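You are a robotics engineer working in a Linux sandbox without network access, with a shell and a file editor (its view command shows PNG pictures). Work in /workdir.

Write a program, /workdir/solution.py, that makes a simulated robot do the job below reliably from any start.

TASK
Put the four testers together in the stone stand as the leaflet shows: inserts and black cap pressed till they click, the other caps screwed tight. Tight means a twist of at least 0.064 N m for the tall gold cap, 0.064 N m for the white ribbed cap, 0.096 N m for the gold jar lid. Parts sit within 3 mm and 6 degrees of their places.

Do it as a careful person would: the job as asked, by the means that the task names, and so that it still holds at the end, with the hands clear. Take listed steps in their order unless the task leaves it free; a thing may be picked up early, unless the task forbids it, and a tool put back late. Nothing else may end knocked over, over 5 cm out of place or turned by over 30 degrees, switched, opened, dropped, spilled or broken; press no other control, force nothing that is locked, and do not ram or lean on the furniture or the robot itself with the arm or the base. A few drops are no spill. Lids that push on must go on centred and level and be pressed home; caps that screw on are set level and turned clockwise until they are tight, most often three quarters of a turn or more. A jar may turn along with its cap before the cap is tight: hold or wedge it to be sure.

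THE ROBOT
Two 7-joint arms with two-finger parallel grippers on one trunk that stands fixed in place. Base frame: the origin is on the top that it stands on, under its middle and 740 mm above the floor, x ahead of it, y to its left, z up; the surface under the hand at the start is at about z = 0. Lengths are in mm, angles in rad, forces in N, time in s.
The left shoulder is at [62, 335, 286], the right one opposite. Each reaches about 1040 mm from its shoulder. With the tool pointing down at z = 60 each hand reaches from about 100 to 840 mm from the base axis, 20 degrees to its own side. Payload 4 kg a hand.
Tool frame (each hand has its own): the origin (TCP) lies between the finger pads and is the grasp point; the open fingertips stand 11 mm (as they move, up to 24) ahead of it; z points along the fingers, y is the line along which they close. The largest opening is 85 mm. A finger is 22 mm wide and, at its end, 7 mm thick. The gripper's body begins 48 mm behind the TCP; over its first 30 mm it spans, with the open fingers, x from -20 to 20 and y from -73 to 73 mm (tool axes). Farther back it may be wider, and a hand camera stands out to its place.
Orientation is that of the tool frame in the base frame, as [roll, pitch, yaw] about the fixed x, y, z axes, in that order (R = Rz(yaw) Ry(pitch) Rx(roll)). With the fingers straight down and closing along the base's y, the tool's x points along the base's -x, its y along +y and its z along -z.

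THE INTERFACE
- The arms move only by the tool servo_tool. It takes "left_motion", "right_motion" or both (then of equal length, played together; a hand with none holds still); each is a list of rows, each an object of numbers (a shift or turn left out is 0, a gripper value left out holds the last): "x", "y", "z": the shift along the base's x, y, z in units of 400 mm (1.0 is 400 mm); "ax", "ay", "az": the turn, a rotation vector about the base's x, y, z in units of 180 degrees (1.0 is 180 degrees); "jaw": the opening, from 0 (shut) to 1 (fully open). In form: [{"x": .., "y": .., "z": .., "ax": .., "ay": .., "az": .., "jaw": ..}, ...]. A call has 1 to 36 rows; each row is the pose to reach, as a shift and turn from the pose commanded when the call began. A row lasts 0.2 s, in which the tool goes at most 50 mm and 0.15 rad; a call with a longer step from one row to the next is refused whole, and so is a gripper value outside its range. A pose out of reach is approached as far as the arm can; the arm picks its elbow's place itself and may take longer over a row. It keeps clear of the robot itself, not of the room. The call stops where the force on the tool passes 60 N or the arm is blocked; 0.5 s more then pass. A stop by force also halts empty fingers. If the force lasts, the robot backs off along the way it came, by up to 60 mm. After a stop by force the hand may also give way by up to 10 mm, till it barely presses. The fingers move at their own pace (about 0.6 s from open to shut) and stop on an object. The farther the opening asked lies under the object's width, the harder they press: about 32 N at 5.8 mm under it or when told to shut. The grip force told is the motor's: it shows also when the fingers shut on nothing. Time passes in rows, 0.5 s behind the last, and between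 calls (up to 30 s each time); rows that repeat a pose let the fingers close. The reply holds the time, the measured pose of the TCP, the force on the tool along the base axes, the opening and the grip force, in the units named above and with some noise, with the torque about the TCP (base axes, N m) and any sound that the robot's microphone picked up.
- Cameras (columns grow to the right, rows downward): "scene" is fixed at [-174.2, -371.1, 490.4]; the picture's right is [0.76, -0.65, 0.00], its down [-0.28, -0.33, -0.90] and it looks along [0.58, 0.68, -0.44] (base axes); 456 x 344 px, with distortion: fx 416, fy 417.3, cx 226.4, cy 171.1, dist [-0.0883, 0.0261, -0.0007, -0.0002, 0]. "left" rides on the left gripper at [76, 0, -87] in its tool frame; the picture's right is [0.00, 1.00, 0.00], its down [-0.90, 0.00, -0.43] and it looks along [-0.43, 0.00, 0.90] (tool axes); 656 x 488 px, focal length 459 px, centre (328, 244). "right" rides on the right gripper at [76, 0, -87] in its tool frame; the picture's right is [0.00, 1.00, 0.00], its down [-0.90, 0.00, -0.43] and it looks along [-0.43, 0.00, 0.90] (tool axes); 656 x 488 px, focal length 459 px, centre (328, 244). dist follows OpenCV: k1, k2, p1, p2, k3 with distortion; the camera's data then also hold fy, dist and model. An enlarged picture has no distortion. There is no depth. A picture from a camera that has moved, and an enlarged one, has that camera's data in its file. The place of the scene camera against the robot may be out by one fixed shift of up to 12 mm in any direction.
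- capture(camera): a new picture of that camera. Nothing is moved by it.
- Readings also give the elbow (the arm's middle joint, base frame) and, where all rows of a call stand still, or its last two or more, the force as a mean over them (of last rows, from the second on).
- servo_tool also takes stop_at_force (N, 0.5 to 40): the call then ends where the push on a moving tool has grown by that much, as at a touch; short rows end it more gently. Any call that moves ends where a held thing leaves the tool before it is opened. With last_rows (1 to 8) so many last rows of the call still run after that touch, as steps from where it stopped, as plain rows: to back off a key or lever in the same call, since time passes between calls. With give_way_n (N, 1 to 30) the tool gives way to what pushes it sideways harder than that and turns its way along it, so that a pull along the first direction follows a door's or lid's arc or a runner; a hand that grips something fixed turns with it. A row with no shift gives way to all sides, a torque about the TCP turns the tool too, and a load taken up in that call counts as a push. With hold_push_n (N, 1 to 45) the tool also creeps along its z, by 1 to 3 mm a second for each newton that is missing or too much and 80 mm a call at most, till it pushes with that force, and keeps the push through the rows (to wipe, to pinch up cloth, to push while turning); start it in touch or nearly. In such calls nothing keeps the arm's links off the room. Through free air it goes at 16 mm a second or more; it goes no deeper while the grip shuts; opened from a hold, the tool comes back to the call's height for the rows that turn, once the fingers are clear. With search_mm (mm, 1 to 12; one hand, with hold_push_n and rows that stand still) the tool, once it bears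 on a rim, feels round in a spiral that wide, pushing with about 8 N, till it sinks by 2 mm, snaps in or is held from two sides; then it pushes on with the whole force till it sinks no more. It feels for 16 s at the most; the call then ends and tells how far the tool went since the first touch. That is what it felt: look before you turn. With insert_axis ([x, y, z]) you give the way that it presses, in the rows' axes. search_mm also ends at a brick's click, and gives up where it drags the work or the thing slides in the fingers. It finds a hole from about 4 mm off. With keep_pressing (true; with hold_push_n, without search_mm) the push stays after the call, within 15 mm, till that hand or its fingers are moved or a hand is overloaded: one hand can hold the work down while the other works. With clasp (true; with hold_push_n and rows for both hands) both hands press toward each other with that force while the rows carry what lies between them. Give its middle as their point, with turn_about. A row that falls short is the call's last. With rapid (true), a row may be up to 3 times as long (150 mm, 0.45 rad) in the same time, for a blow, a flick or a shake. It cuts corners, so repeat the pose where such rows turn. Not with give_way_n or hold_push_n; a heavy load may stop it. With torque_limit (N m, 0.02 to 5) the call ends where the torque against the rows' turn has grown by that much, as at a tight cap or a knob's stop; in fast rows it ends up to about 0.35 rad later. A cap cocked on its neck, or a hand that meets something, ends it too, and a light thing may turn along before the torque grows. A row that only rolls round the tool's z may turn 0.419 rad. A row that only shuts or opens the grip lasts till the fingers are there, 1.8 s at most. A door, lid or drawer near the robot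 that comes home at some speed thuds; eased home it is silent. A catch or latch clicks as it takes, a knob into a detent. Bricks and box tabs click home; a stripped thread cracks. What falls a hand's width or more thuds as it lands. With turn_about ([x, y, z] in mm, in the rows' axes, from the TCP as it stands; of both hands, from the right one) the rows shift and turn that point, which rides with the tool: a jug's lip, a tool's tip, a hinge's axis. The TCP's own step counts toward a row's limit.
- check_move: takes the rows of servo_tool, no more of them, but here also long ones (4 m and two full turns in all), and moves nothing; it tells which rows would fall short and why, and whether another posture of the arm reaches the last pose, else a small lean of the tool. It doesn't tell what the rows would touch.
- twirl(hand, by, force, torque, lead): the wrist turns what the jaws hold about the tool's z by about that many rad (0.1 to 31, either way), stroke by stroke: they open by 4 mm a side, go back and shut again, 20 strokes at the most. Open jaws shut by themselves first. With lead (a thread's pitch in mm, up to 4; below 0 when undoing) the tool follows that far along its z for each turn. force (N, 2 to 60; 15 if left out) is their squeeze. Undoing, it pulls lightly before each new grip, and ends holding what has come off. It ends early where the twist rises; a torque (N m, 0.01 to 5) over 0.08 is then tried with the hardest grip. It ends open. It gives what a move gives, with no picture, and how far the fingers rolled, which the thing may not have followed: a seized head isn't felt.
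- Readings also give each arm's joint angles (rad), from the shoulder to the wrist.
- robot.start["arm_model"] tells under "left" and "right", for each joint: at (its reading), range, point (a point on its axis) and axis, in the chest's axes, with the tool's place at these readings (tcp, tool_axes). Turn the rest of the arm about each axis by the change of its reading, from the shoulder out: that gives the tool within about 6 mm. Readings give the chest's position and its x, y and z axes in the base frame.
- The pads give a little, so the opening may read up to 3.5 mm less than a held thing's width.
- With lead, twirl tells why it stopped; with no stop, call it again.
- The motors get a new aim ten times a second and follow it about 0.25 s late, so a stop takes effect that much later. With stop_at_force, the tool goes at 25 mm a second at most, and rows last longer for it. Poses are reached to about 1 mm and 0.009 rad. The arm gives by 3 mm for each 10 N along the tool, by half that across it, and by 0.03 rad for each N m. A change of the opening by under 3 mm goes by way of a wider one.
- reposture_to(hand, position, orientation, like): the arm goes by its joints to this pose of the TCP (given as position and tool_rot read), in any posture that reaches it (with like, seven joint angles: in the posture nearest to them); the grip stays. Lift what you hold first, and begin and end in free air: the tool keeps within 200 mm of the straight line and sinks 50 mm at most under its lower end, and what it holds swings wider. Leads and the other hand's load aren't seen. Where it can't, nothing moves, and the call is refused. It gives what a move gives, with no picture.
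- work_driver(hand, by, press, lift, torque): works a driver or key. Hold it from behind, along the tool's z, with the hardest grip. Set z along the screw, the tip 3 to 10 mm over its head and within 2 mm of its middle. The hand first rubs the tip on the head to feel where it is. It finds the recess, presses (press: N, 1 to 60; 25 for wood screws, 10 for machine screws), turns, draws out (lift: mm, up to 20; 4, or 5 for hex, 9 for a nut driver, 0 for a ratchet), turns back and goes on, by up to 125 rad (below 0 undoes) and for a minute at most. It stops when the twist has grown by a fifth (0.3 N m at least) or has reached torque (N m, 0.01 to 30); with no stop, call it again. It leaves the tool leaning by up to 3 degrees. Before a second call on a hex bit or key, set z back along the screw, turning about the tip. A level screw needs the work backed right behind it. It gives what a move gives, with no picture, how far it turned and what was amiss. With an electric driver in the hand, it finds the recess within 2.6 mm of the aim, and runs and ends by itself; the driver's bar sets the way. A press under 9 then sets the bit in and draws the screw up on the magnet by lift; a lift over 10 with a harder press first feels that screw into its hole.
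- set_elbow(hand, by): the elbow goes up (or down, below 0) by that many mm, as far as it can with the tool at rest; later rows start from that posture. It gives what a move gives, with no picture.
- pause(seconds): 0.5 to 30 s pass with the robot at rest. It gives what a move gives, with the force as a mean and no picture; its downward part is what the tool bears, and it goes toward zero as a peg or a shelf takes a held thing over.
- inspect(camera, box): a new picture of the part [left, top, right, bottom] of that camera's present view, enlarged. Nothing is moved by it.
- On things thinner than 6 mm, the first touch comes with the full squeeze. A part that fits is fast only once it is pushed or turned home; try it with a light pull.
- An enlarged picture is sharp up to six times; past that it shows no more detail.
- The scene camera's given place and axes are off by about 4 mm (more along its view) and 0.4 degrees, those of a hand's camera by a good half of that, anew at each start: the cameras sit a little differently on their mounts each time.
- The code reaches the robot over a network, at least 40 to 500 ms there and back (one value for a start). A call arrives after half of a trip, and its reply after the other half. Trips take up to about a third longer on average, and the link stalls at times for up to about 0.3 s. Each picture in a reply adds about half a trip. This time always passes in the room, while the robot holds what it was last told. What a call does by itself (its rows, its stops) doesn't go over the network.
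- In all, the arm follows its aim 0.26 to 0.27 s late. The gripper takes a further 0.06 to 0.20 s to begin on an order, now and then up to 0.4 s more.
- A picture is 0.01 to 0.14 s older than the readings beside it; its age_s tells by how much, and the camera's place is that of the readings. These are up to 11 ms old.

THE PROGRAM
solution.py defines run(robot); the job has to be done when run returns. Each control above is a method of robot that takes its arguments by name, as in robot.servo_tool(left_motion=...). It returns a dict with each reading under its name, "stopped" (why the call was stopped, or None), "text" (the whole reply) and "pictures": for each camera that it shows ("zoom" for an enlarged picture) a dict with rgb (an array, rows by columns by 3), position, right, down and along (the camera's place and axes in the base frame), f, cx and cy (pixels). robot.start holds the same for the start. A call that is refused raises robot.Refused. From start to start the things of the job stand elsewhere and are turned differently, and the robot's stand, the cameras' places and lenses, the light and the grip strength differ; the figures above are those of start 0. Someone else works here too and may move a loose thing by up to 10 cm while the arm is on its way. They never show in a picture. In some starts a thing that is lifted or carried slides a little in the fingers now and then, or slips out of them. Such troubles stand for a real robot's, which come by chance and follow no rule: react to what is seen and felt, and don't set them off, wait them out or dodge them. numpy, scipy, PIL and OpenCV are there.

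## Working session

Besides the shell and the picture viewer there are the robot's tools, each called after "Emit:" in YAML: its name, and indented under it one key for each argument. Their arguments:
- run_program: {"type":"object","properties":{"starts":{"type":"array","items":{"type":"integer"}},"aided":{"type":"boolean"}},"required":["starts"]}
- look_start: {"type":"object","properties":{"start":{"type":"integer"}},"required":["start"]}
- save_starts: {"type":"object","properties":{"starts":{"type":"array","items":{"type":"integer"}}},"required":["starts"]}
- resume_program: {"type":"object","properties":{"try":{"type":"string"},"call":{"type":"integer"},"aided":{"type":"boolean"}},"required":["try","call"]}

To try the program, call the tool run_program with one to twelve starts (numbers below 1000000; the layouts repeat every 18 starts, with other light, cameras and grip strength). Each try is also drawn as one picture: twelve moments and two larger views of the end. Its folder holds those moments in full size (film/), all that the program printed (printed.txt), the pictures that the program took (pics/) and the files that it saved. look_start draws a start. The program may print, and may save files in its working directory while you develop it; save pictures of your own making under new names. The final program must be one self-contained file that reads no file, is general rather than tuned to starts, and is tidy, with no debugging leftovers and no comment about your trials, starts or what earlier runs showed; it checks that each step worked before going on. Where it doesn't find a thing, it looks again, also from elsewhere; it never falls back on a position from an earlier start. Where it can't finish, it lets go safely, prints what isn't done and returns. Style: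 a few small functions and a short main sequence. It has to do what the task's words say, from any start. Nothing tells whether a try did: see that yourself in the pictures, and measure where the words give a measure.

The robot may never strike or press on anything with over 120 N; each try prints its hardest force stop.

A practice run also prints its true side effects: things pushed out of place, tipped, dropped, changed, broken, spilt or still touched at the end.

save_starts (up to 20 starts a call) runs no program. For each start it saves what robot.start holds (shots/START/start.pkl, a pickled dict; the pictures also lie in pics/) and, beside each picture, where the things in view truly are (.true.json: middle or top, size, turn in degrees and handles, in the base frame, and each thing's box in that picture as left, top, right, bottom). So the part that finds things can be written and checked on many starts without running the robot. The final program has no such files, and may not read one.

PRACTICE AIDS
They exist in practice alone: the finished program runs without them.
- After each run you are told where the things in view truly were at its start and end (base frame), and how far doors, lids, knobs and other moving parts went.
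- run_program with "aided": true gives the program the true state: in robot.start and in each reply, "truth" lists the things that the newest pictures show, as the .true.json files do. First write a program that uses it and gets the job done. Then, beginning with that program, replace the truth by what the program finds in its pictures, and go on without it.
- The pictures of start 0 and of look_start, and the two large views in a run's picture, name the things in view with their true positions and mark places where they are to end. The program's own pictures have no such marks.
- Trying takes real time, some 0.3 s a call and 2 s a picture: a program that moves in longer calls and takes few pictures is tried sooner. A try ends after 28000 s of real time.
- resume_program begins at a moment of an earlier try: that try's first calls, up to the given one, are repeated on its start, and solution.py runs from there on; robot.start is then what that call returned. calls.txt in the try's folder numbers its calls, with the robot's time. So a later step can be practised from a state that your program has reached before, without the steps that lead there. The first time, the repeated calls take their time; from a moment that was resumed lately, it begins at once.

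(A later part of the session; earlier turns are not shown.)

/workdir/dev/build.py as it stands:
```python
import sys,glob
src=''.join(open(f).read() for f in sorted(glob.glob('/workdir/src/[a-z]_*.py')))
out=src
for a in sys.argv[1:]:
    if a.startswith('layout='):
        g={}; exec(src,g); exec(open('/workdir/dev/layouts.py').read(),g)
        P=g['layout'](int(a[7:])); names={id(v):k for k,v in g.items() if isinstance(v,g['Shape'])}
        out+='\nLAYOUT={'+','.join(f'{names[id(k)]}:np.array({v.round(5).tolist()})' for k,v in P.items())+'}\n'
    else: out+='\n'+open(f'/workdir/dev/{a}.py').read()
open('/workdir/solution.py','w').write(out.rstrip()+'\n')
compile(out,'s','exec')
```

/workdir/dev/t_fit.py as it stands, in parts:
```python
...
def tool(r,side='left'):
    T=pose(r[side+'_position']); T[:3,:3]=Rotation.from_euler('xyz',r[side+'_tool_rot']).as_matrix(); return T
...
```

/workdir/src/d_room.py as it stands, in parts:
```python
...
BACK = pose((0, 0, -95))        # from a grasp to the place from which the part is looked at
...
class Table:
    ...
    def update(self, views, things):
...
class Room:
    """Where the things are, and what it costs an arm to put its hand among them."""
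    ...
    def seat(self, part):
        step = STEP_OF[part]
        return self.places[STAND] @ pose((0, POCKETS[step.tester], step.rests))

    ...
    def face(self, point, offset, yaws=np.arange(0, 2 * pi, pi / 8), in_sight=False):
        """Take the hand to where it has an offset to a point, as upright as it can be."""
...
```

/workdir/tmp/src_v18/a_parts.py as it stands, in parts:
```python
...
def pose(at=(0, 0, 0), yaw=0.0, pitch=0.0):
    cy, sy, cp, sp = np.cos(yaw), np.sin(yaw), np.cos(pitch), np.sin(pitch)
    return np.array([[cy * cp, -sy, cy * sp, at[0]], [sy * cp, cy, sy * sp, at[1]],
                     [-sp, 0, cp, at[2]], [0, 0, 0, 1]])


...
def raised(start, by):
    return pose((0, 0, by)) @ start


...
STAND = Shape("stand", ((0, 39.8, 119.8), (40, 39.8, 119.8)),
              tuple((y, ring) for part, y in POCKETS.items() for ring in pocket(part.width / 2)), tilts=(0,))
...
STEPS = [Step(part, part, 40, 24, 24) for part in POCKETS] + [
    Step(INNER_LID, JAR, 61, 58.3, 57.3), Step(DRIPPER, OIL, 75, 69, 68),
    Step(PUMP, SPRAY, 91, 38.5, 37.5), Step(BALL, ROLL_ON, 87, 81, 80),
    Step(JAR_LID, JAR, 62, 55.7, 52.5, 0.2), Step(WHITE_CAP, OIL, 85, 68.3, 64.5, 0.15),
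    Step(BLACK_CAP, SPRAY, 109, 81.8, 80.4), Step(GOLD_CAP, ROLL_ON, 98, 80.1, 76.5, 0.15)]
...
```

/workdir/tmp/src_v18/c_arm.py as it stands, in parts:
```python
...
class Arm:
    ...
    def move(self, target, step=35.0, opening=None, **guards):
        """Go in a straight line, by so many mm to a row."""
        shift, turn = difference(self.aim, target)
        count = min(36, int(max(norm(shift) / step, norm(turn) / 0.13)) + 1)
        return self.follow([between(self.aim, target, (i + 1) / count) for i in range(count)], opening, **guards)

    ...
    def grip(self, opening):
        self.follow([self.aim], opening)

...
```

Emit:
run_program:
  starts: [87,88,89,90,91,92]

```text
start 87: the program ran to its end; ended at 989 s after 502 calls; force stops 0; side effects: none; picture: runs/031_start87/film.png
truly, at the start (base frame, mm): square roll-on bottle middle [479.0, 253.0, 32.0], turned -70.0 degrees; square spray bottle middle [361.0, 377.0, 34.0], turned -11.0 degrees; square oil bottle middle [156.0, 255.0, 26.0], turned 68.0 degrees; square cream jar middle [462.0, 81.0, 19.0], turned 77.0 degrees; roller ball middle [401.0, 213.0, 54.0], turned -90.0 degrees; tall gold cap middle [347.0, 109.0, 15.0], turned -119.0 degrees; spray pump middle [276.0, 308.0, 10.0], turned 70.0 degrees; black spray cap middle [342.0, -40.0, 16.0], turned -124.0 degrees; red dripper middle [401.0, 117.0, 53.0], turned -90.0 degrees; white ribbed cap middle [427.0, -101.0, 14.0], turned -46.0 degrees; inner lid middle [405.0, -21.0, 7.0], turned 115.0 degrees; gold jar lid middle [163.0, 186.0, 11.0], turned 113.0 degrees; brush cup middle [266.0, -180.0, 50.0], turned -85.0 degrees; tester leaflet middle [646.0, 142.0, 133.0], turned -91.0 degrees; stone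 tester stand middle [276.0, 130.0, 20.0], turned -90.0 degrees; pocket divider middle [446.0, -260.0, 42.0], turned 90.0 degrees
truly, at the end (base frame, mm): square roll-on bottle middle [276.0, 218.0, 56.0], turned 1.0 degrees; square spray bottle middle [276.0, 162.0, 58.0], turned -1.0 degrees; square oil bottle middle [276.0, 106.0, 50.0], turned 1.0 degrees; square cream jar middle [276.0, 50.0, 43.0], turned 91.0 degrees; roller ball middle [276.0, 218.0, 91.0], turned 136.0 degrees; tall gold cap middle [276.0, 218.0, 91.0], turned 152.0 degrees; spray pump middle [276.0, 162.0, 73.0], turned -165.0 degrees; black spray cap middle [276.0, 162.0, 96.0], turned 116.0 degrees; red dripper middle [276.0, 106.0, 78.0], turned 166.0 degrees; white ribbed cap middle [276.0, 106.0, 78.0], turned 0.0 degrees; inner lid middle [276.0, 50.0, 64.0], turned -154.0 degrees; gold jar lid middle [276.0, 50.0, 63.0], turned 31.0 degrees; folded teal t-shirt middle [181.0, 590.0, 31.0], turned -89.0 degrees; right post wall middle [278.0, -385.0, 90.0], turned -90.0 degrees
The four testers are together.

start 88: the program ran to its end; ended at 831 s after 392 calls; force stops 0; side effects: none; picture: runs/031_start88/film.png
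truly, at the start (base frame, mm): square roll-on bottle middle [468.0, 235.0, 32.0], turned -25.0 degrees; square spray bottle middle [336.0, 303.0, 34.0], turned -136.0 degrees; square oil bottle middle [442.0, 21.0, 26.0], turned -161.0 degrees; square cream jar middle [182.0, 332.0, 19.0], turned 12.0 degrees; roller ball middle [401.0, 213.0, 54.0], turned -90.0 degrees; tall gold cap middle [190.0, 173.0, 15.0], turned 163.0 degrees; spray pump middle [356.0, -142.0, 10.0], turned 112.0 degrees; black spray cap middle [482.0, 84.0, 16.0], turned 151.0 degrees; red dripper middle [401.0, 117.0, 53.0], turned -90.0 degrees; white ribbed cap middle [194.0, -21.0, 14.0], turned 65.0 degrees; inner lid middle [427.0, 305.0, 7.0], turned 158.0 degrees; gold jar lid middle [131.0, 144.0, 11.0], turned 87.0 degrees; teal t-shirt middle [445.0, 604.0, 18.0]; brush cup middle [266.0, -180.0, 50.0], turned -85.0 degrees; yellow basket middle [436.0, 605.0, 23.0], turned 90.0 degrees; stone tester stand middle [276.0, 130.0, 20.0], turned -90.0 degrees
truly, at the end (base frame, mm): square roll-on bottle middle [276.0, 218.0, 56.0], turned 1.0 degrees; square spray bottle middle [276.0, 162.0, 58.0], turned 90.0 degrees; square oil bottle middle [276.0, 106.0, 50.0], turned -178.0 degrees; square cream jar middle [276.0, 50.0, 43.0], turned 2.0 degrees; roller ball middle [276.0, 218.0, 91.0], turned 136.0 degrees; tall gold cap middle [276.0, 218.0, 91.0], turned 15.0 degrees; black spray cap middle [276.0, 162.0, 96.0], turned 165.0 degrees; red dripper middle [276.0, 106.0, 78.0], turned -133.0 degrees; white ribbed cap middle [276.0, 106.0, 78.0], turned 159.0 degrees; inner lid middle [276.0, 50.0, 64.0], turned 145.0 degrees; gold jar lid middle [276.0, 50.0, 63.0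], turned 2.0 degrees; folded teal t-shirt middle [181.0, 590.0, 31.0], turned -89.0 degrees; right post wall middle [278.0, -385.0, 90.0], turned -90.0 degrees
The four testers are together.

start 89: the program ran to its end; ended at 832 s after 417 calls; force stops 0; side effects: none; picture: runs/031_start89/film.png
truly, at the start (base frame, mm): square roll-on bottle middle [354.0, 132.0, 32.0], turned -133.0 degrees; square spray bottle middle [199.0, 459.0, 34.0], turned -166.0 degrees; square oil bottle middle [366.0, 395.0, 26.0], turned 167.0 degrees; square cream jar middle [491.0, 442.0, 19.0], turned 37.0 degrees; roller ball middle [401.0, 313.0, 54.0], turned -90.0 degrees; tall gold cap middle [430.0, -35.0, 15.0], turned -45.0 degrees; spray pump middle [390.0, 469.0, 10.0], turned -144.0 degrees; black spray cap middle [386.0, 45.0, 16.0], turned 130.0 degrees; red dripper middle [401.0, 217.0, 53.0], turned -90.0 degrees; white ribbed cap middle [492.0, 345.0, 14.0], turned 96.0 degrees; inner lid middle [125.0, 402.0, 7.0], turned -161.0 degrees; gold jar lid middle [126.0, 229.0, 11.0], turned 57.0 degrees; brush cup middle [266.0, -80.0, 50.0], turned -85.0 degrees; pocket divider middle [446.0, -160.0, 42.0], turned 90.0 degrees; pocket front middle [401.0, -160.0, 32.0], turned 90.0 degrees; sloping side wall middle [278.0, -162.0, 52.0], turned -90.0 degrees
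truly, at the end (base frame, mm): square roll-on bottle middle [276.0, 318.0, 56.0], turned -92.0 degrees; square spray bottle middle [276.0, 262.0, 58.0], turned 90.0 degrees; square oil bottle middle [276.0, 206.0, 50.0], turned 92.0 degrees; square cream jar middle [276.0, 150.0, 43.0], turned -179.0 degrees; roller ball middle [276.0, 318.0, 91.0], turned -61.0 degrees; tall gold cap middle [276.0, 318.0, 91.0], turned 178.0 degrees; spray pump middle [276.0, 262.0, 73.0], turned 15.0 degrees; black spray cap middle [276.0, 262.0, 96.0], turned -19.0 degrees; red dripper middle [276.0, 206.0, 78.0], turned 137.0 degrees; white ribbed cap middle [276.0, 206.0, 78.0], turned 41.0 degrees; gold jar lid middle [276.0, 150.0, 63.0], turned -28.0 degrees
The four testers are together.

start 90: the program ran to its end; ended at 1335 s after 670 calls; force stops 0; side effects: none; picture: runs/031_start90/film.png
truly, at the start (base frame, mm): square roll-on bottle middle [350.0, 347.0, 32.0], turned 149.0 degrees; square spray bottle middle [472.0, 330.0, 34.0], turned -90.0 degrees; square oil bottle middle [150.0, 205.0, 26.0], turned 65.0 degrees; square cream jar middle [447.0, 434.0, 19.0], turned 72.0 degrees; roller ball middle [401.0, 313.0, 54.0], turned -90.0 degrees; tall gold cap middle [240.0, 68.0, 15.0], turned 91.0 degrees; spray pump middle [289.0, 466.0, 10.0], turned -160.0 degrees; red dripper middle [401.0, 217.0, 53.0], turned -90.0 degrees; white ribbed cap middle [280.0, 26.0, 14.0], turned 61.0 degrees; inner lid middle [442.0, -25.0, 7.0], turned 132.0 degrees; gold jar lid middle [396.0, 75.0, 11.0], turned 23.0 degrees; brush cup middle [266.0, -80.0, 50.0], turned -85.0 degrees; teal t-shirt middle [445.0, 704.0, 18.0]; pocket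 divider middle [446.0, -160.0, 42.0], turned 90.0 degrees; stone tester stand middle [276.0, 230.0, 20.0], turned -90.0 degrees; pocket front middle [401.0, -160.0, 32.0], turned 90.0 degrees
truly, at the end (base frame, mm): square roll-on bottle middle [276.0, 318.0, 56.0], turned -177.0 degrees; square spray bottle middle [276.0, 262.0, 58.0], turned 91.0 degrees; square oil bottle middle [276.0, 206.0, 50.0], turned 2.0 degrees; square cream jar middle [276.0, 150.0, 43.0], turned 91.0 degrees; roller ball middle [276.0, 318.0, 91.0], turned 143.0 degrees; tall gold cap middle [276.0, 318.0, 91.0], turned 116.0 degrees; black spray cap middle [276.0, 262.0, 96.0], turned 72.0 degrees; white ribbed cap middle [276.0, 206.0, 78.0], turned 124.0 degrees; gold jar lid middle [276.0, 150.0, 63.0], turned 175.0 degrees
The four testers are together.

start 91: the program ran to its end; ended at 875 s after 402 calls; force stops 0; side effects: none; picture: runs/031_start91/film.png
truly, at the start (base frame, mm): square roll-on bottle middle [491.0, 353.0, 32.0], turned 58.0 degrees; square spray bottle middle [348.0, 296.0, 34.0], turned -121.0 degrees; square oil bottle middle [450.0, 245.0, 26.0], turned -17.0 degrees; square cream jar middle [208.0, 310.0, 19.0], turned -29.0 degrees; roller ball middle [401.0, 213.0, 54.0], turned -90.0 degrees; tall gold cap middle [399.0, 55.0, 15.0], turned -12.0 degrees; black spray cap middle [189.0, 151.0, 16.0], turned 80.0 degrees; red dripper middle [401.0, 117.0, 53.0], turned -90.0 degrees; white ribbed cap middle [199.0, 57.0, 14.0], turned 167.0 degrees; inner lid middle [440.0, -66.0, 7.0], turned -64.0 degrees; gold jar lid middle [318.0, -75.0, 11.0], turned 25.0 degrees; teal t-shirt middle [445.0, 604.0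, 18.0]; yellow basket middle [436.0, 605.0, 23.0], turned 90.0 degrees; stone tester stand middle [276.0, 130.0, 20.0], turned -90.0 degrees; tester leaflet middle [645.0, 95.0, 133.0], turned -90.0 degrees; brush cup middle [266.0, -180.0, 50.0], turned -85.0 degrees
truly, at the end (base frame, mm): square roll-on bottle middle [276.0, 218.0, 56.0], turned 92.0 degrees; square spray bottle middle [276.0, 162.0, 58.0], turned -180.0 degrees; square oil bottle middle [276.0, 106.0, 50.0], turned -178.0 degrees; square cream jar middle [276.0, 50.0, 43.0], turned 2.0 degrees; roller ball middle [276.0, 218.0, 91.0], turned 168.0 degrees; tall gold cap middle [276.0, 218.0, 91.0], turned 169.0 degrees; black spray cap middle [276.0, 162.0, 96.0], turned 96.0 degrees; red dripper middle [276.0, 106.0, 78.0], turned 92.0 degrees; white ribbed cap middle [276.0, 106.0, 78.0], turned -100.0 degrees; gold jar lid middle [276.0, 50.0, 63.0], turned 178.0 degrees; folded teal t-shirt middle [181.0, 590.0, 31.0], turned -89.0 degrees; right post wall middle [278.0, -385.0, 90.0], turned -90.0 degrees
The four testers are together.

start 92: the program ran to its end; ended at 859 s after 437 calls; force stops 0; side effects: none; picture: runs/031_start92/film.png
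truly, at the start (base frame, mm): square roll-on bottle middle [145.0, 640.0, 32.0], turned -174.0 degrees; square spray bottle middle [332.0, 746.0, 34.0], turned -97.0 degrees; square oil bottle middle [430.0, 772.0, 26.0], turned -124.0 degrees; square cream jar middle [24.0, 654.0, 19.0], turned 82.0 degrees; roller ball middle [401.0, 613.0, 54.0], turned -90.0 degrees; tall gold cap middle [459.0, 575.0, 15.0], turned 41.0 degrees; spray pump middle [348.0, 438.0, 10.0], turned -175.0 degrees; black spray cap middle [500.0, 450.0, 16.0], turned 52.0 degrees; red dripper middle [401.0, 517.0, 53.0], turned -90.0 degrees; white ribbed cap middle [188.0, 537.0, 14.0], turned 27.0 degrees; inner lid middle [418.0, 702.0, 7.0], turned 159.0 degrees; gold jar lid middle [201.0, 359.0, 11.0], turned -180.0 degrees; left post wall middle [278.0, 51.0, 90.0], turned -90.0 degrees; right post wall middle [278.0, 15.0, 90.0], turned -90.0 degrees; pocket divider middle [446.0, 44.0, 42.0], turned -90.0 degrees; pocket front middle [401.0, 44.0, 32.0], turned -90.0 degrees
truly, at the end (base frame, mm): square roll-on bottle middle [276.0, 618.0, 56.0], turned -180.0 degrees; square spray bottle middle [276.0, 562.0, 58.0], turned 1.0 degrees; square oil bottle middle [276.0, 506.0, 50.0], turned 2.0 degrees; square cream jar middle [276.0, 450.0, 43.0], turned 2.0 degrees; tall gold cap middle [276.0, 618.0, 91.0], turned 133.0 degrees; spray pump middle [276.0, 562.0, 73.0], turned -104.0 degrees; black spray cap middle [276.0, 562.0, 96.0], turned -82.0 degrees; white ribbed cap middle [276.0, 506.0, 78.0], turned 164.0 degrees; inner lid middle [276.0, 450.0, 64.0], turned 145.0 degrees; gold jar lid middle [276.0, 450.0, 63.0], turned 18.0 degrees
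The four testers are together.
```

View /workdir/runs/031_start90/film.png

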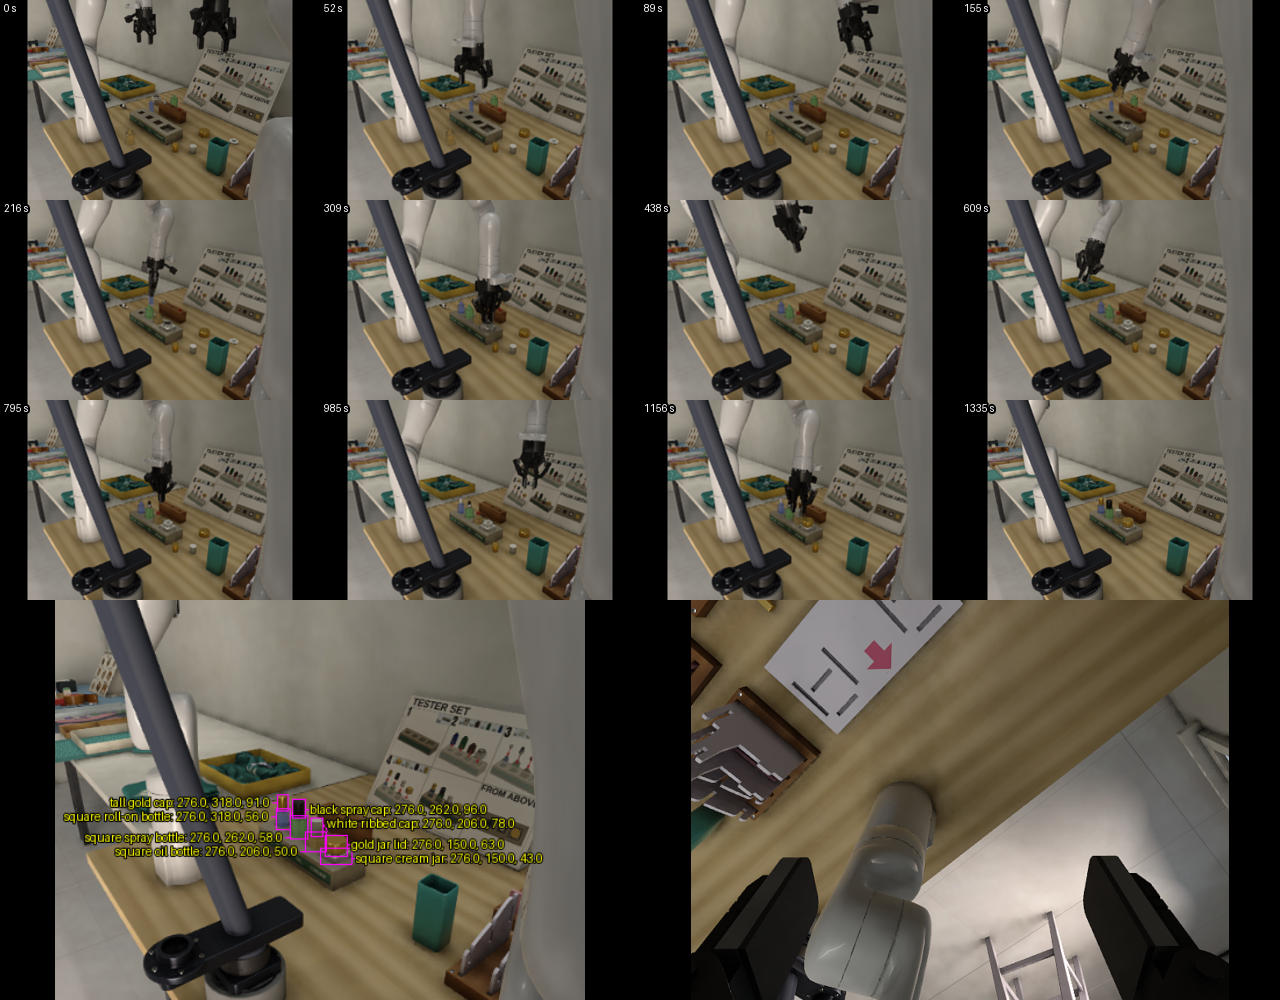

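```bash
cd /workdir; head -5 runs/031_start90/calls.txt | cut -c1-250; for s in 87 88 89 90 91 92; do echo "== $s"; sed -E 's/[-0-9.]+/N/g' runs/031_start$s/calls.txt | cut -c1-150 | sort | uniq -c | sort -rn | head -14; done; ls runs/031_start90 runs/031_start90/pics | head -20
```

```text
1 0.9 s servo_tool
2 3.6 s reposture_to
3 6.3 s reposture_to
4 9.0 s reposture_to
5 9.9 s servo_tool
== 87
    320 N N s servo_tool
     89 N N s inspect
     82 N N s reposture_to
     11 N N s capture
== 88
    254 N N s servo_tool
     70 N N s inspect
     57 N N s reposture_to
     11 N N s capture
== 89
    266 N N s servo_tool
     73 N N s inspect
     67 N N s reposture_to
     11 N N s capture
== 90
    388 N N s servo_tool
    135 N N s reposture_to
    107 N N s inspect
     40 N N s capture
== 91
    262 N N s servo_tool
     73 N N s inspect
     56 N N s reposture_to
     11 N N s capture
== 92
    271 N N s servo_tool
     76 N N s inspect
     74 N N s reposture_to
     16 N N s capture
runs/031_start90:
calls.txt
film
film.png
pics
printed.txt
solution.py

runs/031_start90/pics:
000_left.json
000_left.png
000_right.json
000_right.png
000_scene.json
000_scene.png
010_left.json
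010_left.png
013_left.json
013_left.png
017_zoom.json
```

```bash
cd /workdir; cat > dev/sheet.py <<'E'
import sys,glob,cv2,numpy as np,os
d=sys.argv[1]; lo=int(sys.argv[2]) if len(sys.argv)>2 else 60; hi=int(sys.argv[3]) if len(sys.argv)>3 else 9999
w=int(sys.argv[4]) if len(sys.argv)>4 else 128; n=1536//w
ims=[]
for f in sorted(glob.glob(d+'/pics/*.png'),key=lambda f:int(os.path.basename(f).split('_')[0])):
    k=int(os.path.basename(f).split('_')[0])
    if lo<=k<=hi:
        im=cv2.resize(cv2.imread(f),(w,w*3//4),interpolation=cv2.INTER_AREA); im=(255*(im/255.)**.8).astype(np.uint8)
        cv2.putText(im,str(k),(2,11),0,.4,(0,255,255)); ims.append(im)
while len(ims)%n: ims.append(0*ims[0])
cv2.imwrite(sys.argv[5] if len(sys.argv)>5 else 'tmp/m.png',np.vstack([np.hstack(ims[i:i+n]) for i in range(0,len(ims),n)]))
E
python dev/sheet.py runs/031_start90
```

```text
(no output)
```

View /workdir/tmp/m.png

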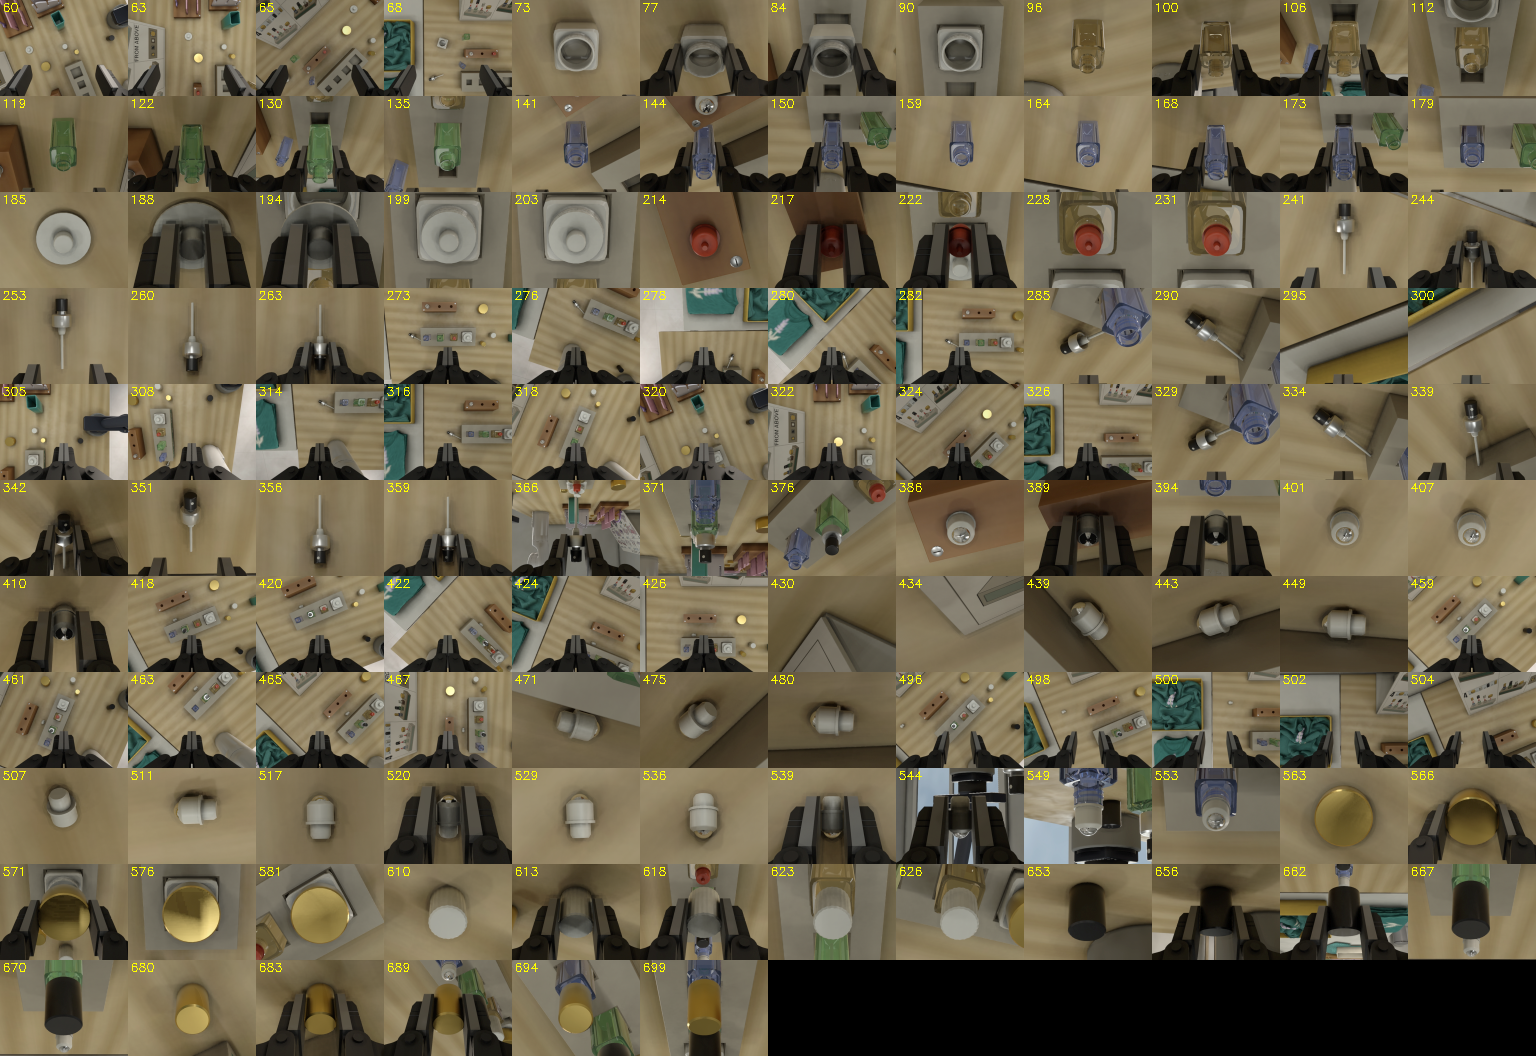

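Emit:
run_program:
  starts: [93,94,95,96,97,98]

```text
start 93: the program ran to its end; ended at 885 s after 420 calls; force stops 0; side effects: none; picture: runs/032_start93/film.png
truly, at the start (base frame, mm): square roll-on bottle middle [467.0, 434.0, 32.0], turned -59.0 degrees; square spray bottle middle [391.0, 721.0, 34.0], turned 150.0 degrees; square oil bottle middle [301.0, 454.0, 26.0], turned -90.0 degrees; square cream jar middle [78.0, 656.0, 19.0], turned -49.0 degrees; roller ball middle [351.0, 563.0, 54.0], turned -90.0 degrees; tall gold cap middle [43.0, 432.0, 15.0], turned -58.0 degrees; spray pump middle [332.0, 242.0, 10.0], turned -78.0 degrees; black spray cap middle [428.0, 598.0, 16.0], turned -3.0 degrees; red dripper middle [351.0, 467.0, 53.0], turned -90.0 degrees; white ribbed cap middle [302.0, 577.0, 14.0], turned -36.0 degrees; inner lid middle [212.0, 288.0, 7.0], turned -91.0 degrees; gold jar lid middle [434.0, 367.0, 11.0], turned 55.0 degrees; pocket divider middle [396.0, -6.0, 42.0], turned -90.0 degrees; pocket divider middle [396.0, 90.0, 42.0], turned 90.0 degrees; arched mirror middle [440.0, 42.0, 43.0], turned -90.0 degrees; pocket front middle [351.0, -6.0, 32.0], turned -90.0 degrees
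truly, at the end (base frame, mm): square roll-on bottle middle [226.0, 568.0, 56.0], turned 178.0 degrees; square spray bottle middle [226.0, 512.0, 58.0], turned -91.0 degrees; square oil bottle middle [226.0, 456.0, 50.0], turned 2.0 degrees; square cream jar middle [226.0, 400.0, 43.0], turned -89.0 degrees; roller ball middle [226.0, 568.0, 91.0], turned -167.0 degrees; tall gold cap middle [226.0, 568.0, 91.0], turned 105.0 degrees; black spray cap middle [226.0, 512.0, 96.0], turned -77.0 degrees; red dripper middle [226.0, 456.0, 78.0], turned -43.0 degrees; white ribbed cap middle [226.0, 456.0, 78.0], turned -123.0 degrees; gold jar lid middle [226.0, 400.0, 63.0], turned -76.0 degrees
The four testers are together.

start 94: the program ran to its end; ended at 933 s after 447 calls; force stops 0; side effects: none; picture: runs/032_start94/film.png
truly, at the start (base frame, mm): square roll-on bottle middle [317.0, 369.0, 32.0], turned 90.0 degrees; square spray bottle middle [155.0, 267.0, 34.0], turned 21.0 degrees; square oil bottle middle [228.0, 416.0, 26.0], turned -158.0 degrees; square cream jar middle [371.0, 335.0, 19.0], turned 70.0 degrees; roller ball middle [401.0, 263.0, 54.0], turned -90.0 degrees; tall gold cap middle [362.0, 43.0, 15.0], turned 174.0 degrees; spray pump middle [162.0, 166.0, 10.0], turned 89.0 degrees; black spray cap middle [433.0, 83.0, 16.0], turned -34.0 degrees; red dripper middle [401.0, 167.0, 53.0], turned -90.0 degrees; white ribbed cap middle [431.0, 32.0, 14.0], turned -150.0 degrees; inner lid middle [490.0, 68.0, 7.0], turned 78.0 degrees; gold jar lid middle [244.0, -28.0, 11.0], turned -60.0 degrees; stone tester stand middle [276.0, 180.0, 20.0], turned -90.0 degrees; brush cup middle [266.0, -130.0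, 50.0], turned -85.0 degrees; tester leaflet middle [650.0, 188.0, 133.0], turned -90.0 degrees; pocket divider middle [446.0, -210.0, 42.0], turned 90.0 degrees
truly, at the end (base frame, mm): square roll-on bottle middle [276.0, 268.0, 56.0], turned 1.0 degrees; square spray bottle middle [276.0, 212.0, 58.0], turned 0.0 degrees; square oil bottle middle [276.0, 156.0, 50.0], turned 92.0 degrees; square cream jar middle [276.0, 100.0, 43.0], turned 2.0 degrees; roller ball middle [276.0, 268.0, 91.0], turned -149.0 degrees; tall gold cap middle [276.0, 268.0, 91.0], turned -78.0 degrees; black spray cap middle [276.0, 212.0, 96.0], turned -4.0 degrees; red dripper middle [276.0, 156.0, 78.0], turned -133.0 degrees; white ribbed cap middle [276.0, 156.0, 78.0], turned 33.0 degrees; inner lid middle [276.0, 100.0, 64.0], turned 139.0 degrees; gold jar lid middle [276.0, 100.0, 63.0], turned -117.0 degrees
The four testers are together.

start 95: the program ran to its end; ended at 941 s after 518 calls; force stops 0; side effects: none; picture: runs/032_start95/film.png
truly, at the start (base frame, mm): square roll-on bottle middle [131.0, 280.0, 32.0], turned -28.0 degrees; square spray bottle middle [431.0, 294.0, 34.0], turned 48.0 degrees; square oil bottle middle [306.0, 330.0, 26.0], turned 176.0 degrees; square cream jar middle [189.0, 228.0, 19.0], turned 96.0 degrees; roller ball middle [401.0, 213.0, 54.0], turned -90.0 degrees; spray pump middle [157.0, 156.0, 10.0], turned -140.0 degrees; black spray cap middle [367.0, -99.0, 16.0], turned -156.0 degrees; red dripper middle [401.0, 117.0, 53.0], turned -90.0 degrees; white ribbed cap middle [358.0, -27.0, 14.0], turned -142.0 degrees; inner lid middle [93.0, -57.0, 7.0], turned -47.0 degrees; gold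 jar lid middle [356.0, 73.0, 11.0], turned -89.0 degrees; teal t-shirt middle [445.0, 604.0, 18.0]; yellow basket middle [436.0, 605.0, 23.0], turned 90.0 degrees; stone tester stand middle [276.0, 130.0, 20.0], turned -90.0 degrees; tester leaflet middle [629.0, 170.0, 133.0], turned -94.0 degrees; folded teal t-shirt middle [181.0, 590.0, 31.0], turned -89.0 degrees
truly, at the end (base frame, mm): square roll-on bottle middle [276.0, 218.0, 56.0], turned 3.0 degrees; square spray bottle middle [276.0, 162.0, 58.0], turned -90.0 degrees; square oil bottle middle [276.0, 106.0, 50.0], turned 91.0 degrees; square cream jar middle [276.0, 50.0, 43.0], turned 92.0 degrees; tall gold cap middle [276.0, 218.0, 91.0], turned -164.0 degrees; black spray cap middle [276.0, 162.0, 96.0], turned 52.0 degrees; white ribbed cap middle [276.0, 106.0, 78.0], turned 9.0 degrees; inner lid middle [276.0, 50.0, 64.0], turned -102.0 degrees; gold jar lid middle [276.0, 50.0, 63.0], turned 80.0 degrees; folded teal t-shirt middle [181.0, 590.0, 31.0], turned -89.0 degrees; right post wall middle [278.0, -385.0, 90.0], turned -90.0 degrees
The four testers are together.

start 96: the program ran to its end; ended at 978 s after 463 calls; force stops 0; side effects: none; picture: runs/032_start96/film.png
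truly, at the start (base frame, mm): square roll-on bottle middle [357.0, 302.0, 32.0], turned 146.0 degrees; square spray bottle middle [195.0, 104.0, 34.0], turned -72.0 degrees; square oil bottle middle [309.0, 285.0, 26.0], turned 98.0 degrees; square cream jar middle [439.0, 283.0, 19.0], turned 66.0 degrees; roller ball middle [401.0, 213.0, 54.0], turned -90.0 degrees; tall gold cap middle [346.0, -97.0, 15.0], turned 58.0 degrees; spray pump middle [197.0, 373.0, 10.0], turned -128.0 degrees; black spray cap middle [501.0, 181.0, 16.0], turned 120.0 degrees; red dripper middle [401.0, 117.0, 53.0], turned -90.0 degrees; white ribbed cap middle [417.0, 68.0, 14.0], turned 8.0 degrees; inner lid middle [359.0, 38.0, 7.0], turned -106.0 degrees; gold jar lid middle [221.0, -54.0, 11.0], turned -112.0 degrees; stone tester stand middle [276.0, 130.0, 20.0], turned -90.0 degrees; teal t-shirt middle [445.0, 604.0, 18.0]; yellow basket middle [436.0, 605.0, 23.0], turned 90.0 degrees; brush cup middle [266.0, -180.0, 50.0], turned -85.0 degrees
truly, at the end (base frame, mm): square roll-on bottle middle [276.0, 218.0, 56.0], turned 88.0 degrees; square spray bottle middle [276.0, 162.0, 58.0], turned 179.0 degrees; square oil bottle middle [276.0, 106.0, 50.0], turned 92.0 degrees; square cream jar middle [276.0, 50.0, 43.0], turned -179.0 degrees; tall gold cap middle [276.0, 218.0, 91.0], turned 146.0 degrees; spray pump middle [276.0, 162.0, 73.0], turned -75.0 degrees; black spray cap middle [276.0, 162.0, 96.0], turned -90.0 degrees; red dripper middle [276.0, 106.0, 78.0], turned -103.0 degrees; white ribbed cap middle [276.0, 106.0, 78.0], turned 175.0 degrees; inner lid middle [276.0, 50.0, 64.0], turned -30.0 degrees; gold jar lid middle [276.0, 50.0, 63.0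], turned 36.0 degrees; folded teal t-shirt middle [181.0, 590.0, 31.0], turned -89.0 degrees; right post wall middle [278.0, -385.0, 90.0], turned -90.0 degrees
The four testers are together.

start 97: the program ran to its end; ended at 1100 s after 488 calls; force stops 0; side effects: none; picture: runs/032_start97/film.png
truly, at the start (base frame, mm): square roll-on bottle middle [413.0, 430.0, 32.0], turned -5.0 degrees; square spray bottle middle [176.0, 370.0, 34.0], turned -7.0 degrees; square oil bottle middle [347.0, 216.0, 26.0], turned 90.0 degrees; square cream jar middle [306.0, 349.0, 19.0], turned 173.0 degrees; roller ball middle [401.0, 263.0, 54.0], turned -90.0 degrees; tall gold cap middle [505.0, 227.0, 15.0], turned -50.0 degrees; spray pump middle [457.0, -72.0, 10.0], turned 137.0 degrees; black spray cap middle [355.0, 74.0, 16.0], turned -101.0 degrees; red dripper middle [401.0, 167.0, 53.0], turned -90.0 degrees; white ribbed cap middle [345.0, 261.0, 14.0], turned -9.0 degrees; inner lid middle [411.0, 34.0, 7.0], turned 92.0 degrees; gold jar lid middle [182.0, 63.0, 11.0], turned 79.0 degrees; teal t-shirt middle [445.0, 654.0, 18.0]; yellow basket middle [436.0, 655.0, 23.0], turned 90.0 degrees; brush cup middle [266.0, -130.0, 50.0], turned -85.0 degrees; folded teal t-shirt middle [181.0, 640.0, 31.0], turned -89.0 degrees
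truly, at the end (base frame, mm): square roll-on bottle middle [276.0, 268.0, 56.0], turned 1.0 degrees; square spray bottle middle [276.0, 212.0, 58.0], turned -91.0 degrees; square oil bottle middle [276.0, 156.0, 50.0], turned 2.0 degrees; square cream jar middle [276.0, 100.0, 43.0], turned 91.0 degrees; roller ball middle [276.0, 268.0, 91.0], turned -179.0 degrees; tall gold cap middle [276.0, 268.0, 91.0], turned -20.0 degrees; black spray cap middle [276.0, 212.0, 96.0], turned -162.0 degrees; red dripper middle [276.0, 156.0, 78.0], turned 92.0 degrees; white ribbed cap middle [276.0, 156.0, 78.0], turned 85.0 degrees; inner lid middle [276.0, 100.0, 65.0], turned 26.0 degrees; gold jar lid middle [276.0, 100.0, 63.0], turned -103.0 degrees
The four testers are together.

start 98: the program ran to its end; ended at 1122 s after 569 calls; force stops 0; side effects: none; picture: runs/032_start98/film.png
truly, at the start (base frame, mm): square roll-on bottle middle [461.0, 388.0, 32.0], turned 96.0 degrees; square spray bottle middle [191.0, 120.0, 34.0], turned 27.0 degrees; square oil bottle middle [57.0, 426.0, 26.0], turned -107.0 degrees; square cream jar middle [252.0, 448.0, 19.0], turned 68.0 degrees; roller ball middle [401.0, 313.0, 54.0], turned -90.0 degrees; tall gold cap middle [468.0, 441.0, 15.0], turned 95.0 degrees; spray pump middle [418.0, 136.0, 10.0], turned 156.0 degrees; black spray cap middle [481.0, 312.0, 16.0], turned 178.0 degrees; red dripper middle [401.0, 217.0, 53.0], turned -90.0 degrees; white ribbed cap middle [202.0, 388.0, 14.0], turned -19.0 degrees; inner lid middle [506.0, 243.0, 7.0], turned 148.0 degrees; gold jar lid middle [441.0, 8.0, 11.0], turned 134.0 degrees; brush cup middle [266.0, -80.0, 50.0], turned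 -85.0 degrees; pocket divider middle [446.0, -160.0, 42.0], turned 90.0 degrees; pocket front middle [401.0, -160.0, 32.0], turned 90.0 degrees; sloping side wall middle [278.0, -162.0, 52.0], turned -90.0 degrees
truly, at the end (base frame, mm): square roll-on bottle middle [276.0, 318.0, 56.0], turned 1.0 degrees; square spray bottle middle [276.0, 262.0, 58.0], turned -90.0 degrees; square oil bottle middle [276.0, 206.0, 50.0], turned 91.0 degrees; square cream jar middle [276.0, 150.0, 43.0], turned -179.0 degrees; roller ball middle [276.0, 318.0, 91.0], turned -74.0 degrees; tall gold cap middle [276.0, 318.0, 91.0], turned 111.0 degrees; spray pump middle [276.0, 262.0, 73.0], turned -77.0 degrees; black spray cap middle [276.0, 262.0, 96.0], turned -107.0 degrees; white ribbed cap middle [276.0, 206.0, 78.0], turned 27.0 degrees; gold jar lid middle [276.0, 150.0, 63.0], turned -104.0 degrees
The four testers are together.
```

```bash
cd /workdir; python dev/sheet.py runs/031_start92; for d in runs/032_*; do echo $d $(grep -c capture $d/calls.txt) $(grep -c inspect $d/calls.txt); done
```

```text
runs/032_start93 11 73
runs/032_start94 11 81
runs/032_start95 16 92
runs/032_start96 16 79
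runs/032_start97 11 89
runs/032_start98 26 96
```

View /workdir/tmp/m.png

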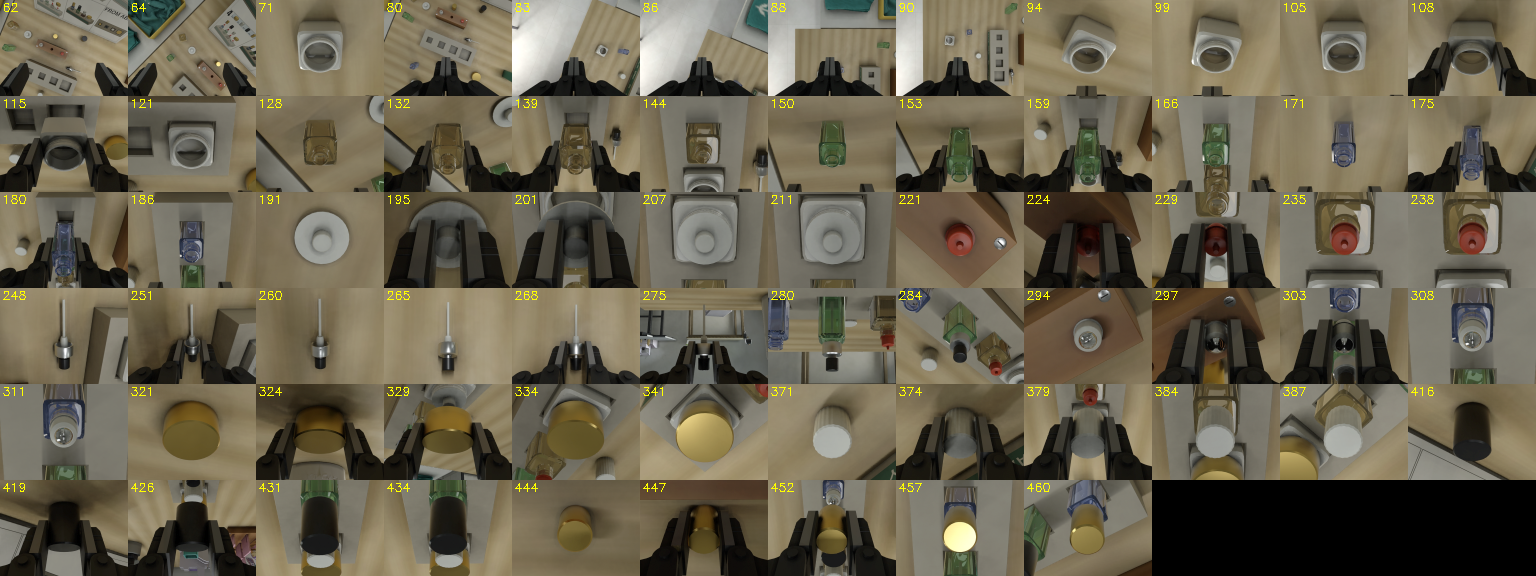

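```bash
cd /workdir; cp solution.py tmp/final_v18.py; python dev/sheet.py runs/032_start97; grep -h "MATCH inner lid" runs/0[12]*/log.txt | grep -o "\[[0-9.]*, [0-9.]*\])$" | sort | uniq -c | sort -rn | head; cat dev/probe.py
```

```text
     86 [0.0, 14.0])
     34 [58.0, 72.0])
     11 [57.0, 71.0])
def run(robot):
    room = Room(robot); arm = room.arm
    room.places[STAND] = pose((276, 130, 0)); room.places[RACK] = pose((401, 165, 0))
    for st in STEPS: room.places[st.part] = room.seat(st.part)
    for st, nm, bn in ((STEPS[8], 'gold jar lid', 'square cream jar'), (STEPS[9], 'white ribbed cap', 'square oil bottle'), (STEPS[11], 'tall gold cap', 'square roll-on bottle')):
        room.places[st.part] = raised(room.seat(st.part), st.home - st.rests)
    for st, nm, bn in ((STEPS[8], 'gold jar lid', 'square cream jar'), (STEPS[9], 'white ribbed cap', 'square oil bottle'), (STEPS[11], 'tall gold cap', 'square roll-on bottle')):
        start, most = stroke(room, st); axis = room.places[st.part][:3, 3]
        start = turned(start, -1.2, axis)
        room.travel(start @ BACK); arm.grip(st.part.width + PLAY); arm.move(start, 5, stop_at_force=5)
        def rel():
            t = {x['name']: x for x in robot.capture(camera='scene')['truth']}
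            return round((t[nm]['yaw'] - t[bn]['yaw']) % 360) if nm in t and bn in t else (t.get(nm) or {}).get('yaw')
        out = [f'{nm} before {rel()}']
        arm.grip(0); out.append(f'gripped {rel()}'); a = 0
        def step(d):
            nonlocal a
            a += d; arm.follow([turned(start, -a, axis)])
            tz = np.mean([robot.pause(seconds=0.5)['left_wrist_torque'][2] for _ in range(3)])
            out.append(f'{a:.2f}:{tz:.2f}@{rel()}'); return tz
        for _ in range(10):
            if step(0.025) > 0.26: break
        out.append('BACK')
        for _ in range(7): step(-0.1)
        out.append('AGAIN')
        for _ in range(16):
            if step(0.05) > 0.26: break
        print(' '.join(out)); let_go(arm)
```

View /workdir/tmp/m.png

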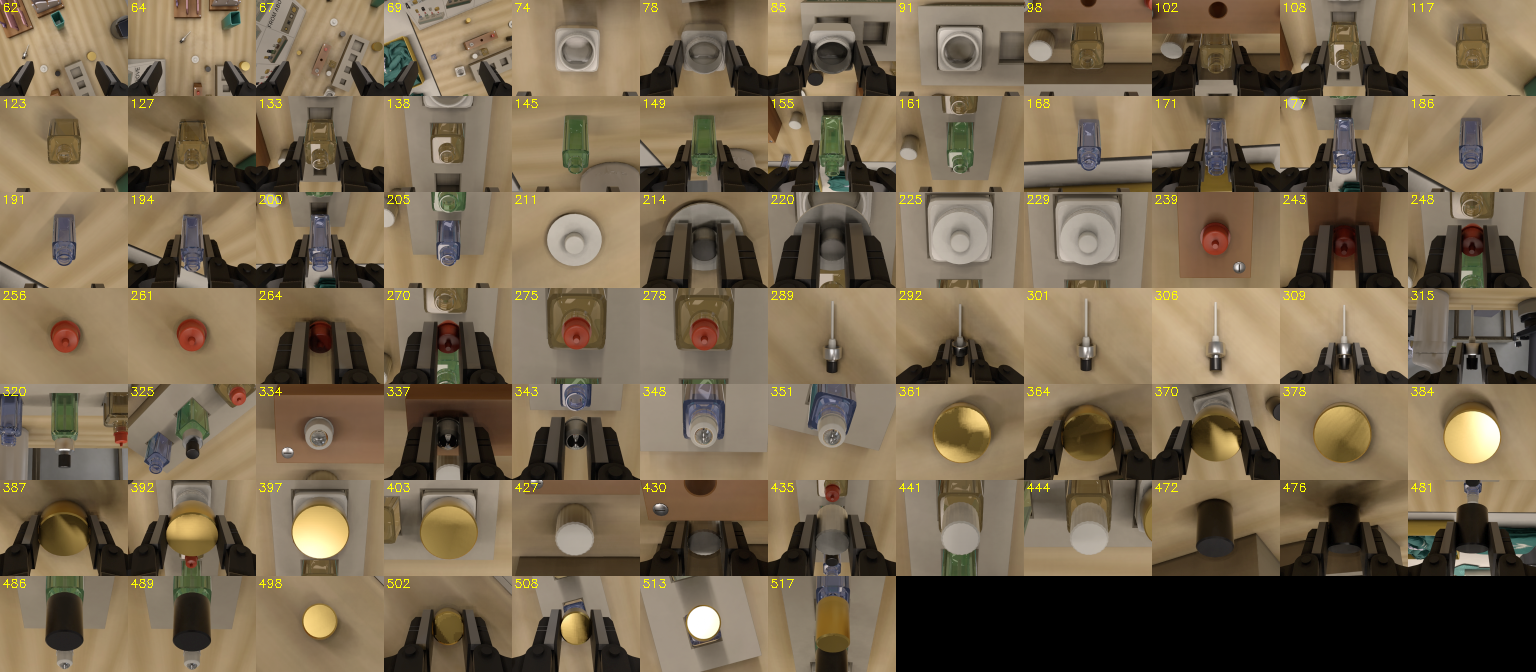

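```bash
cd /workdir; n=$(ls runs/032_start97/pics/*zoom.png | grep -n "229_" | cut -d: -f1); c=$(grep inspect runs/032_start97/calls.txt | sed -n ${n}p | cut -d' ' -f1); sed -n "$c,$((c+11))p" runs/032_start97/calls.txt; tail -2 runs/032_start97/calls.txt
cat > dev/probe2.py <<'E'
def run(robot):
    print('heard', robot.start.get('heard'), robot.start['left_position'], robot.start['left_wrist_force'], robot.start['left_grip_width'])
    room = Room(robot); arm = room.arm
    def tell(tag):
        print(tag, [(t['name'], t['centre'], t['foot_top_z'], t['tilt'], t['yaw']) for t in robot.capture(camera='left')['truth'] if 'jar' in t['name'] or 'inner' in t['name']])
    if arm.tool[2, 3] < 150:
        z = arm.aim
        arm.grip(22); arm.move(arm.aim @ BACK, 25); tell('let go')
        arm.move(raised(z, 6), 5, stop_at_force=5); arm.grip(0); print('grip', arm.opening)
        arm.move(raised(arm.aim, 8), 1, stop_at_force=3); tell('lifted')
    else:
        room.places[STAND] = pose((276, 180, 0))
        for st in STEPS: room.places[st.part] = room.seat(st.part)
        seen = {t['name']: t for t in robot.capture(camera='scene')['truth']}
        for yaw in (0, 1.6, 3.1, 4.7):
            with suppress(Trouble):
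                room.face((276, 150, 60), pose(pitch=-0.3) @ pose((0, 0, -200)), [yaw])
                seen.update({t['name']: t for t in robot.capture(camera='left')['truth']})
        for t in seen.values():
            if abs(t['centre'][0] - 276) < 2: print(t)
E
python dev/build.py probe2
```

```text
194 382.3 s inspect
195 387.6 s servo_tool
196 388.9 s servo_tool
197 391.7 s servo_tool
198 393.1 s servo_tool
199 395.0 s servo_tool
200 404.3 s reposture_to
201 405.5 s servo_tool
202 406.7 s servo_tool
203 407.1 s inspect
204 412.3 s servo_tool
205 413.6 s servo_tool
487 1097.0 s servo_tool
488 1099.5 s reposture_to
```

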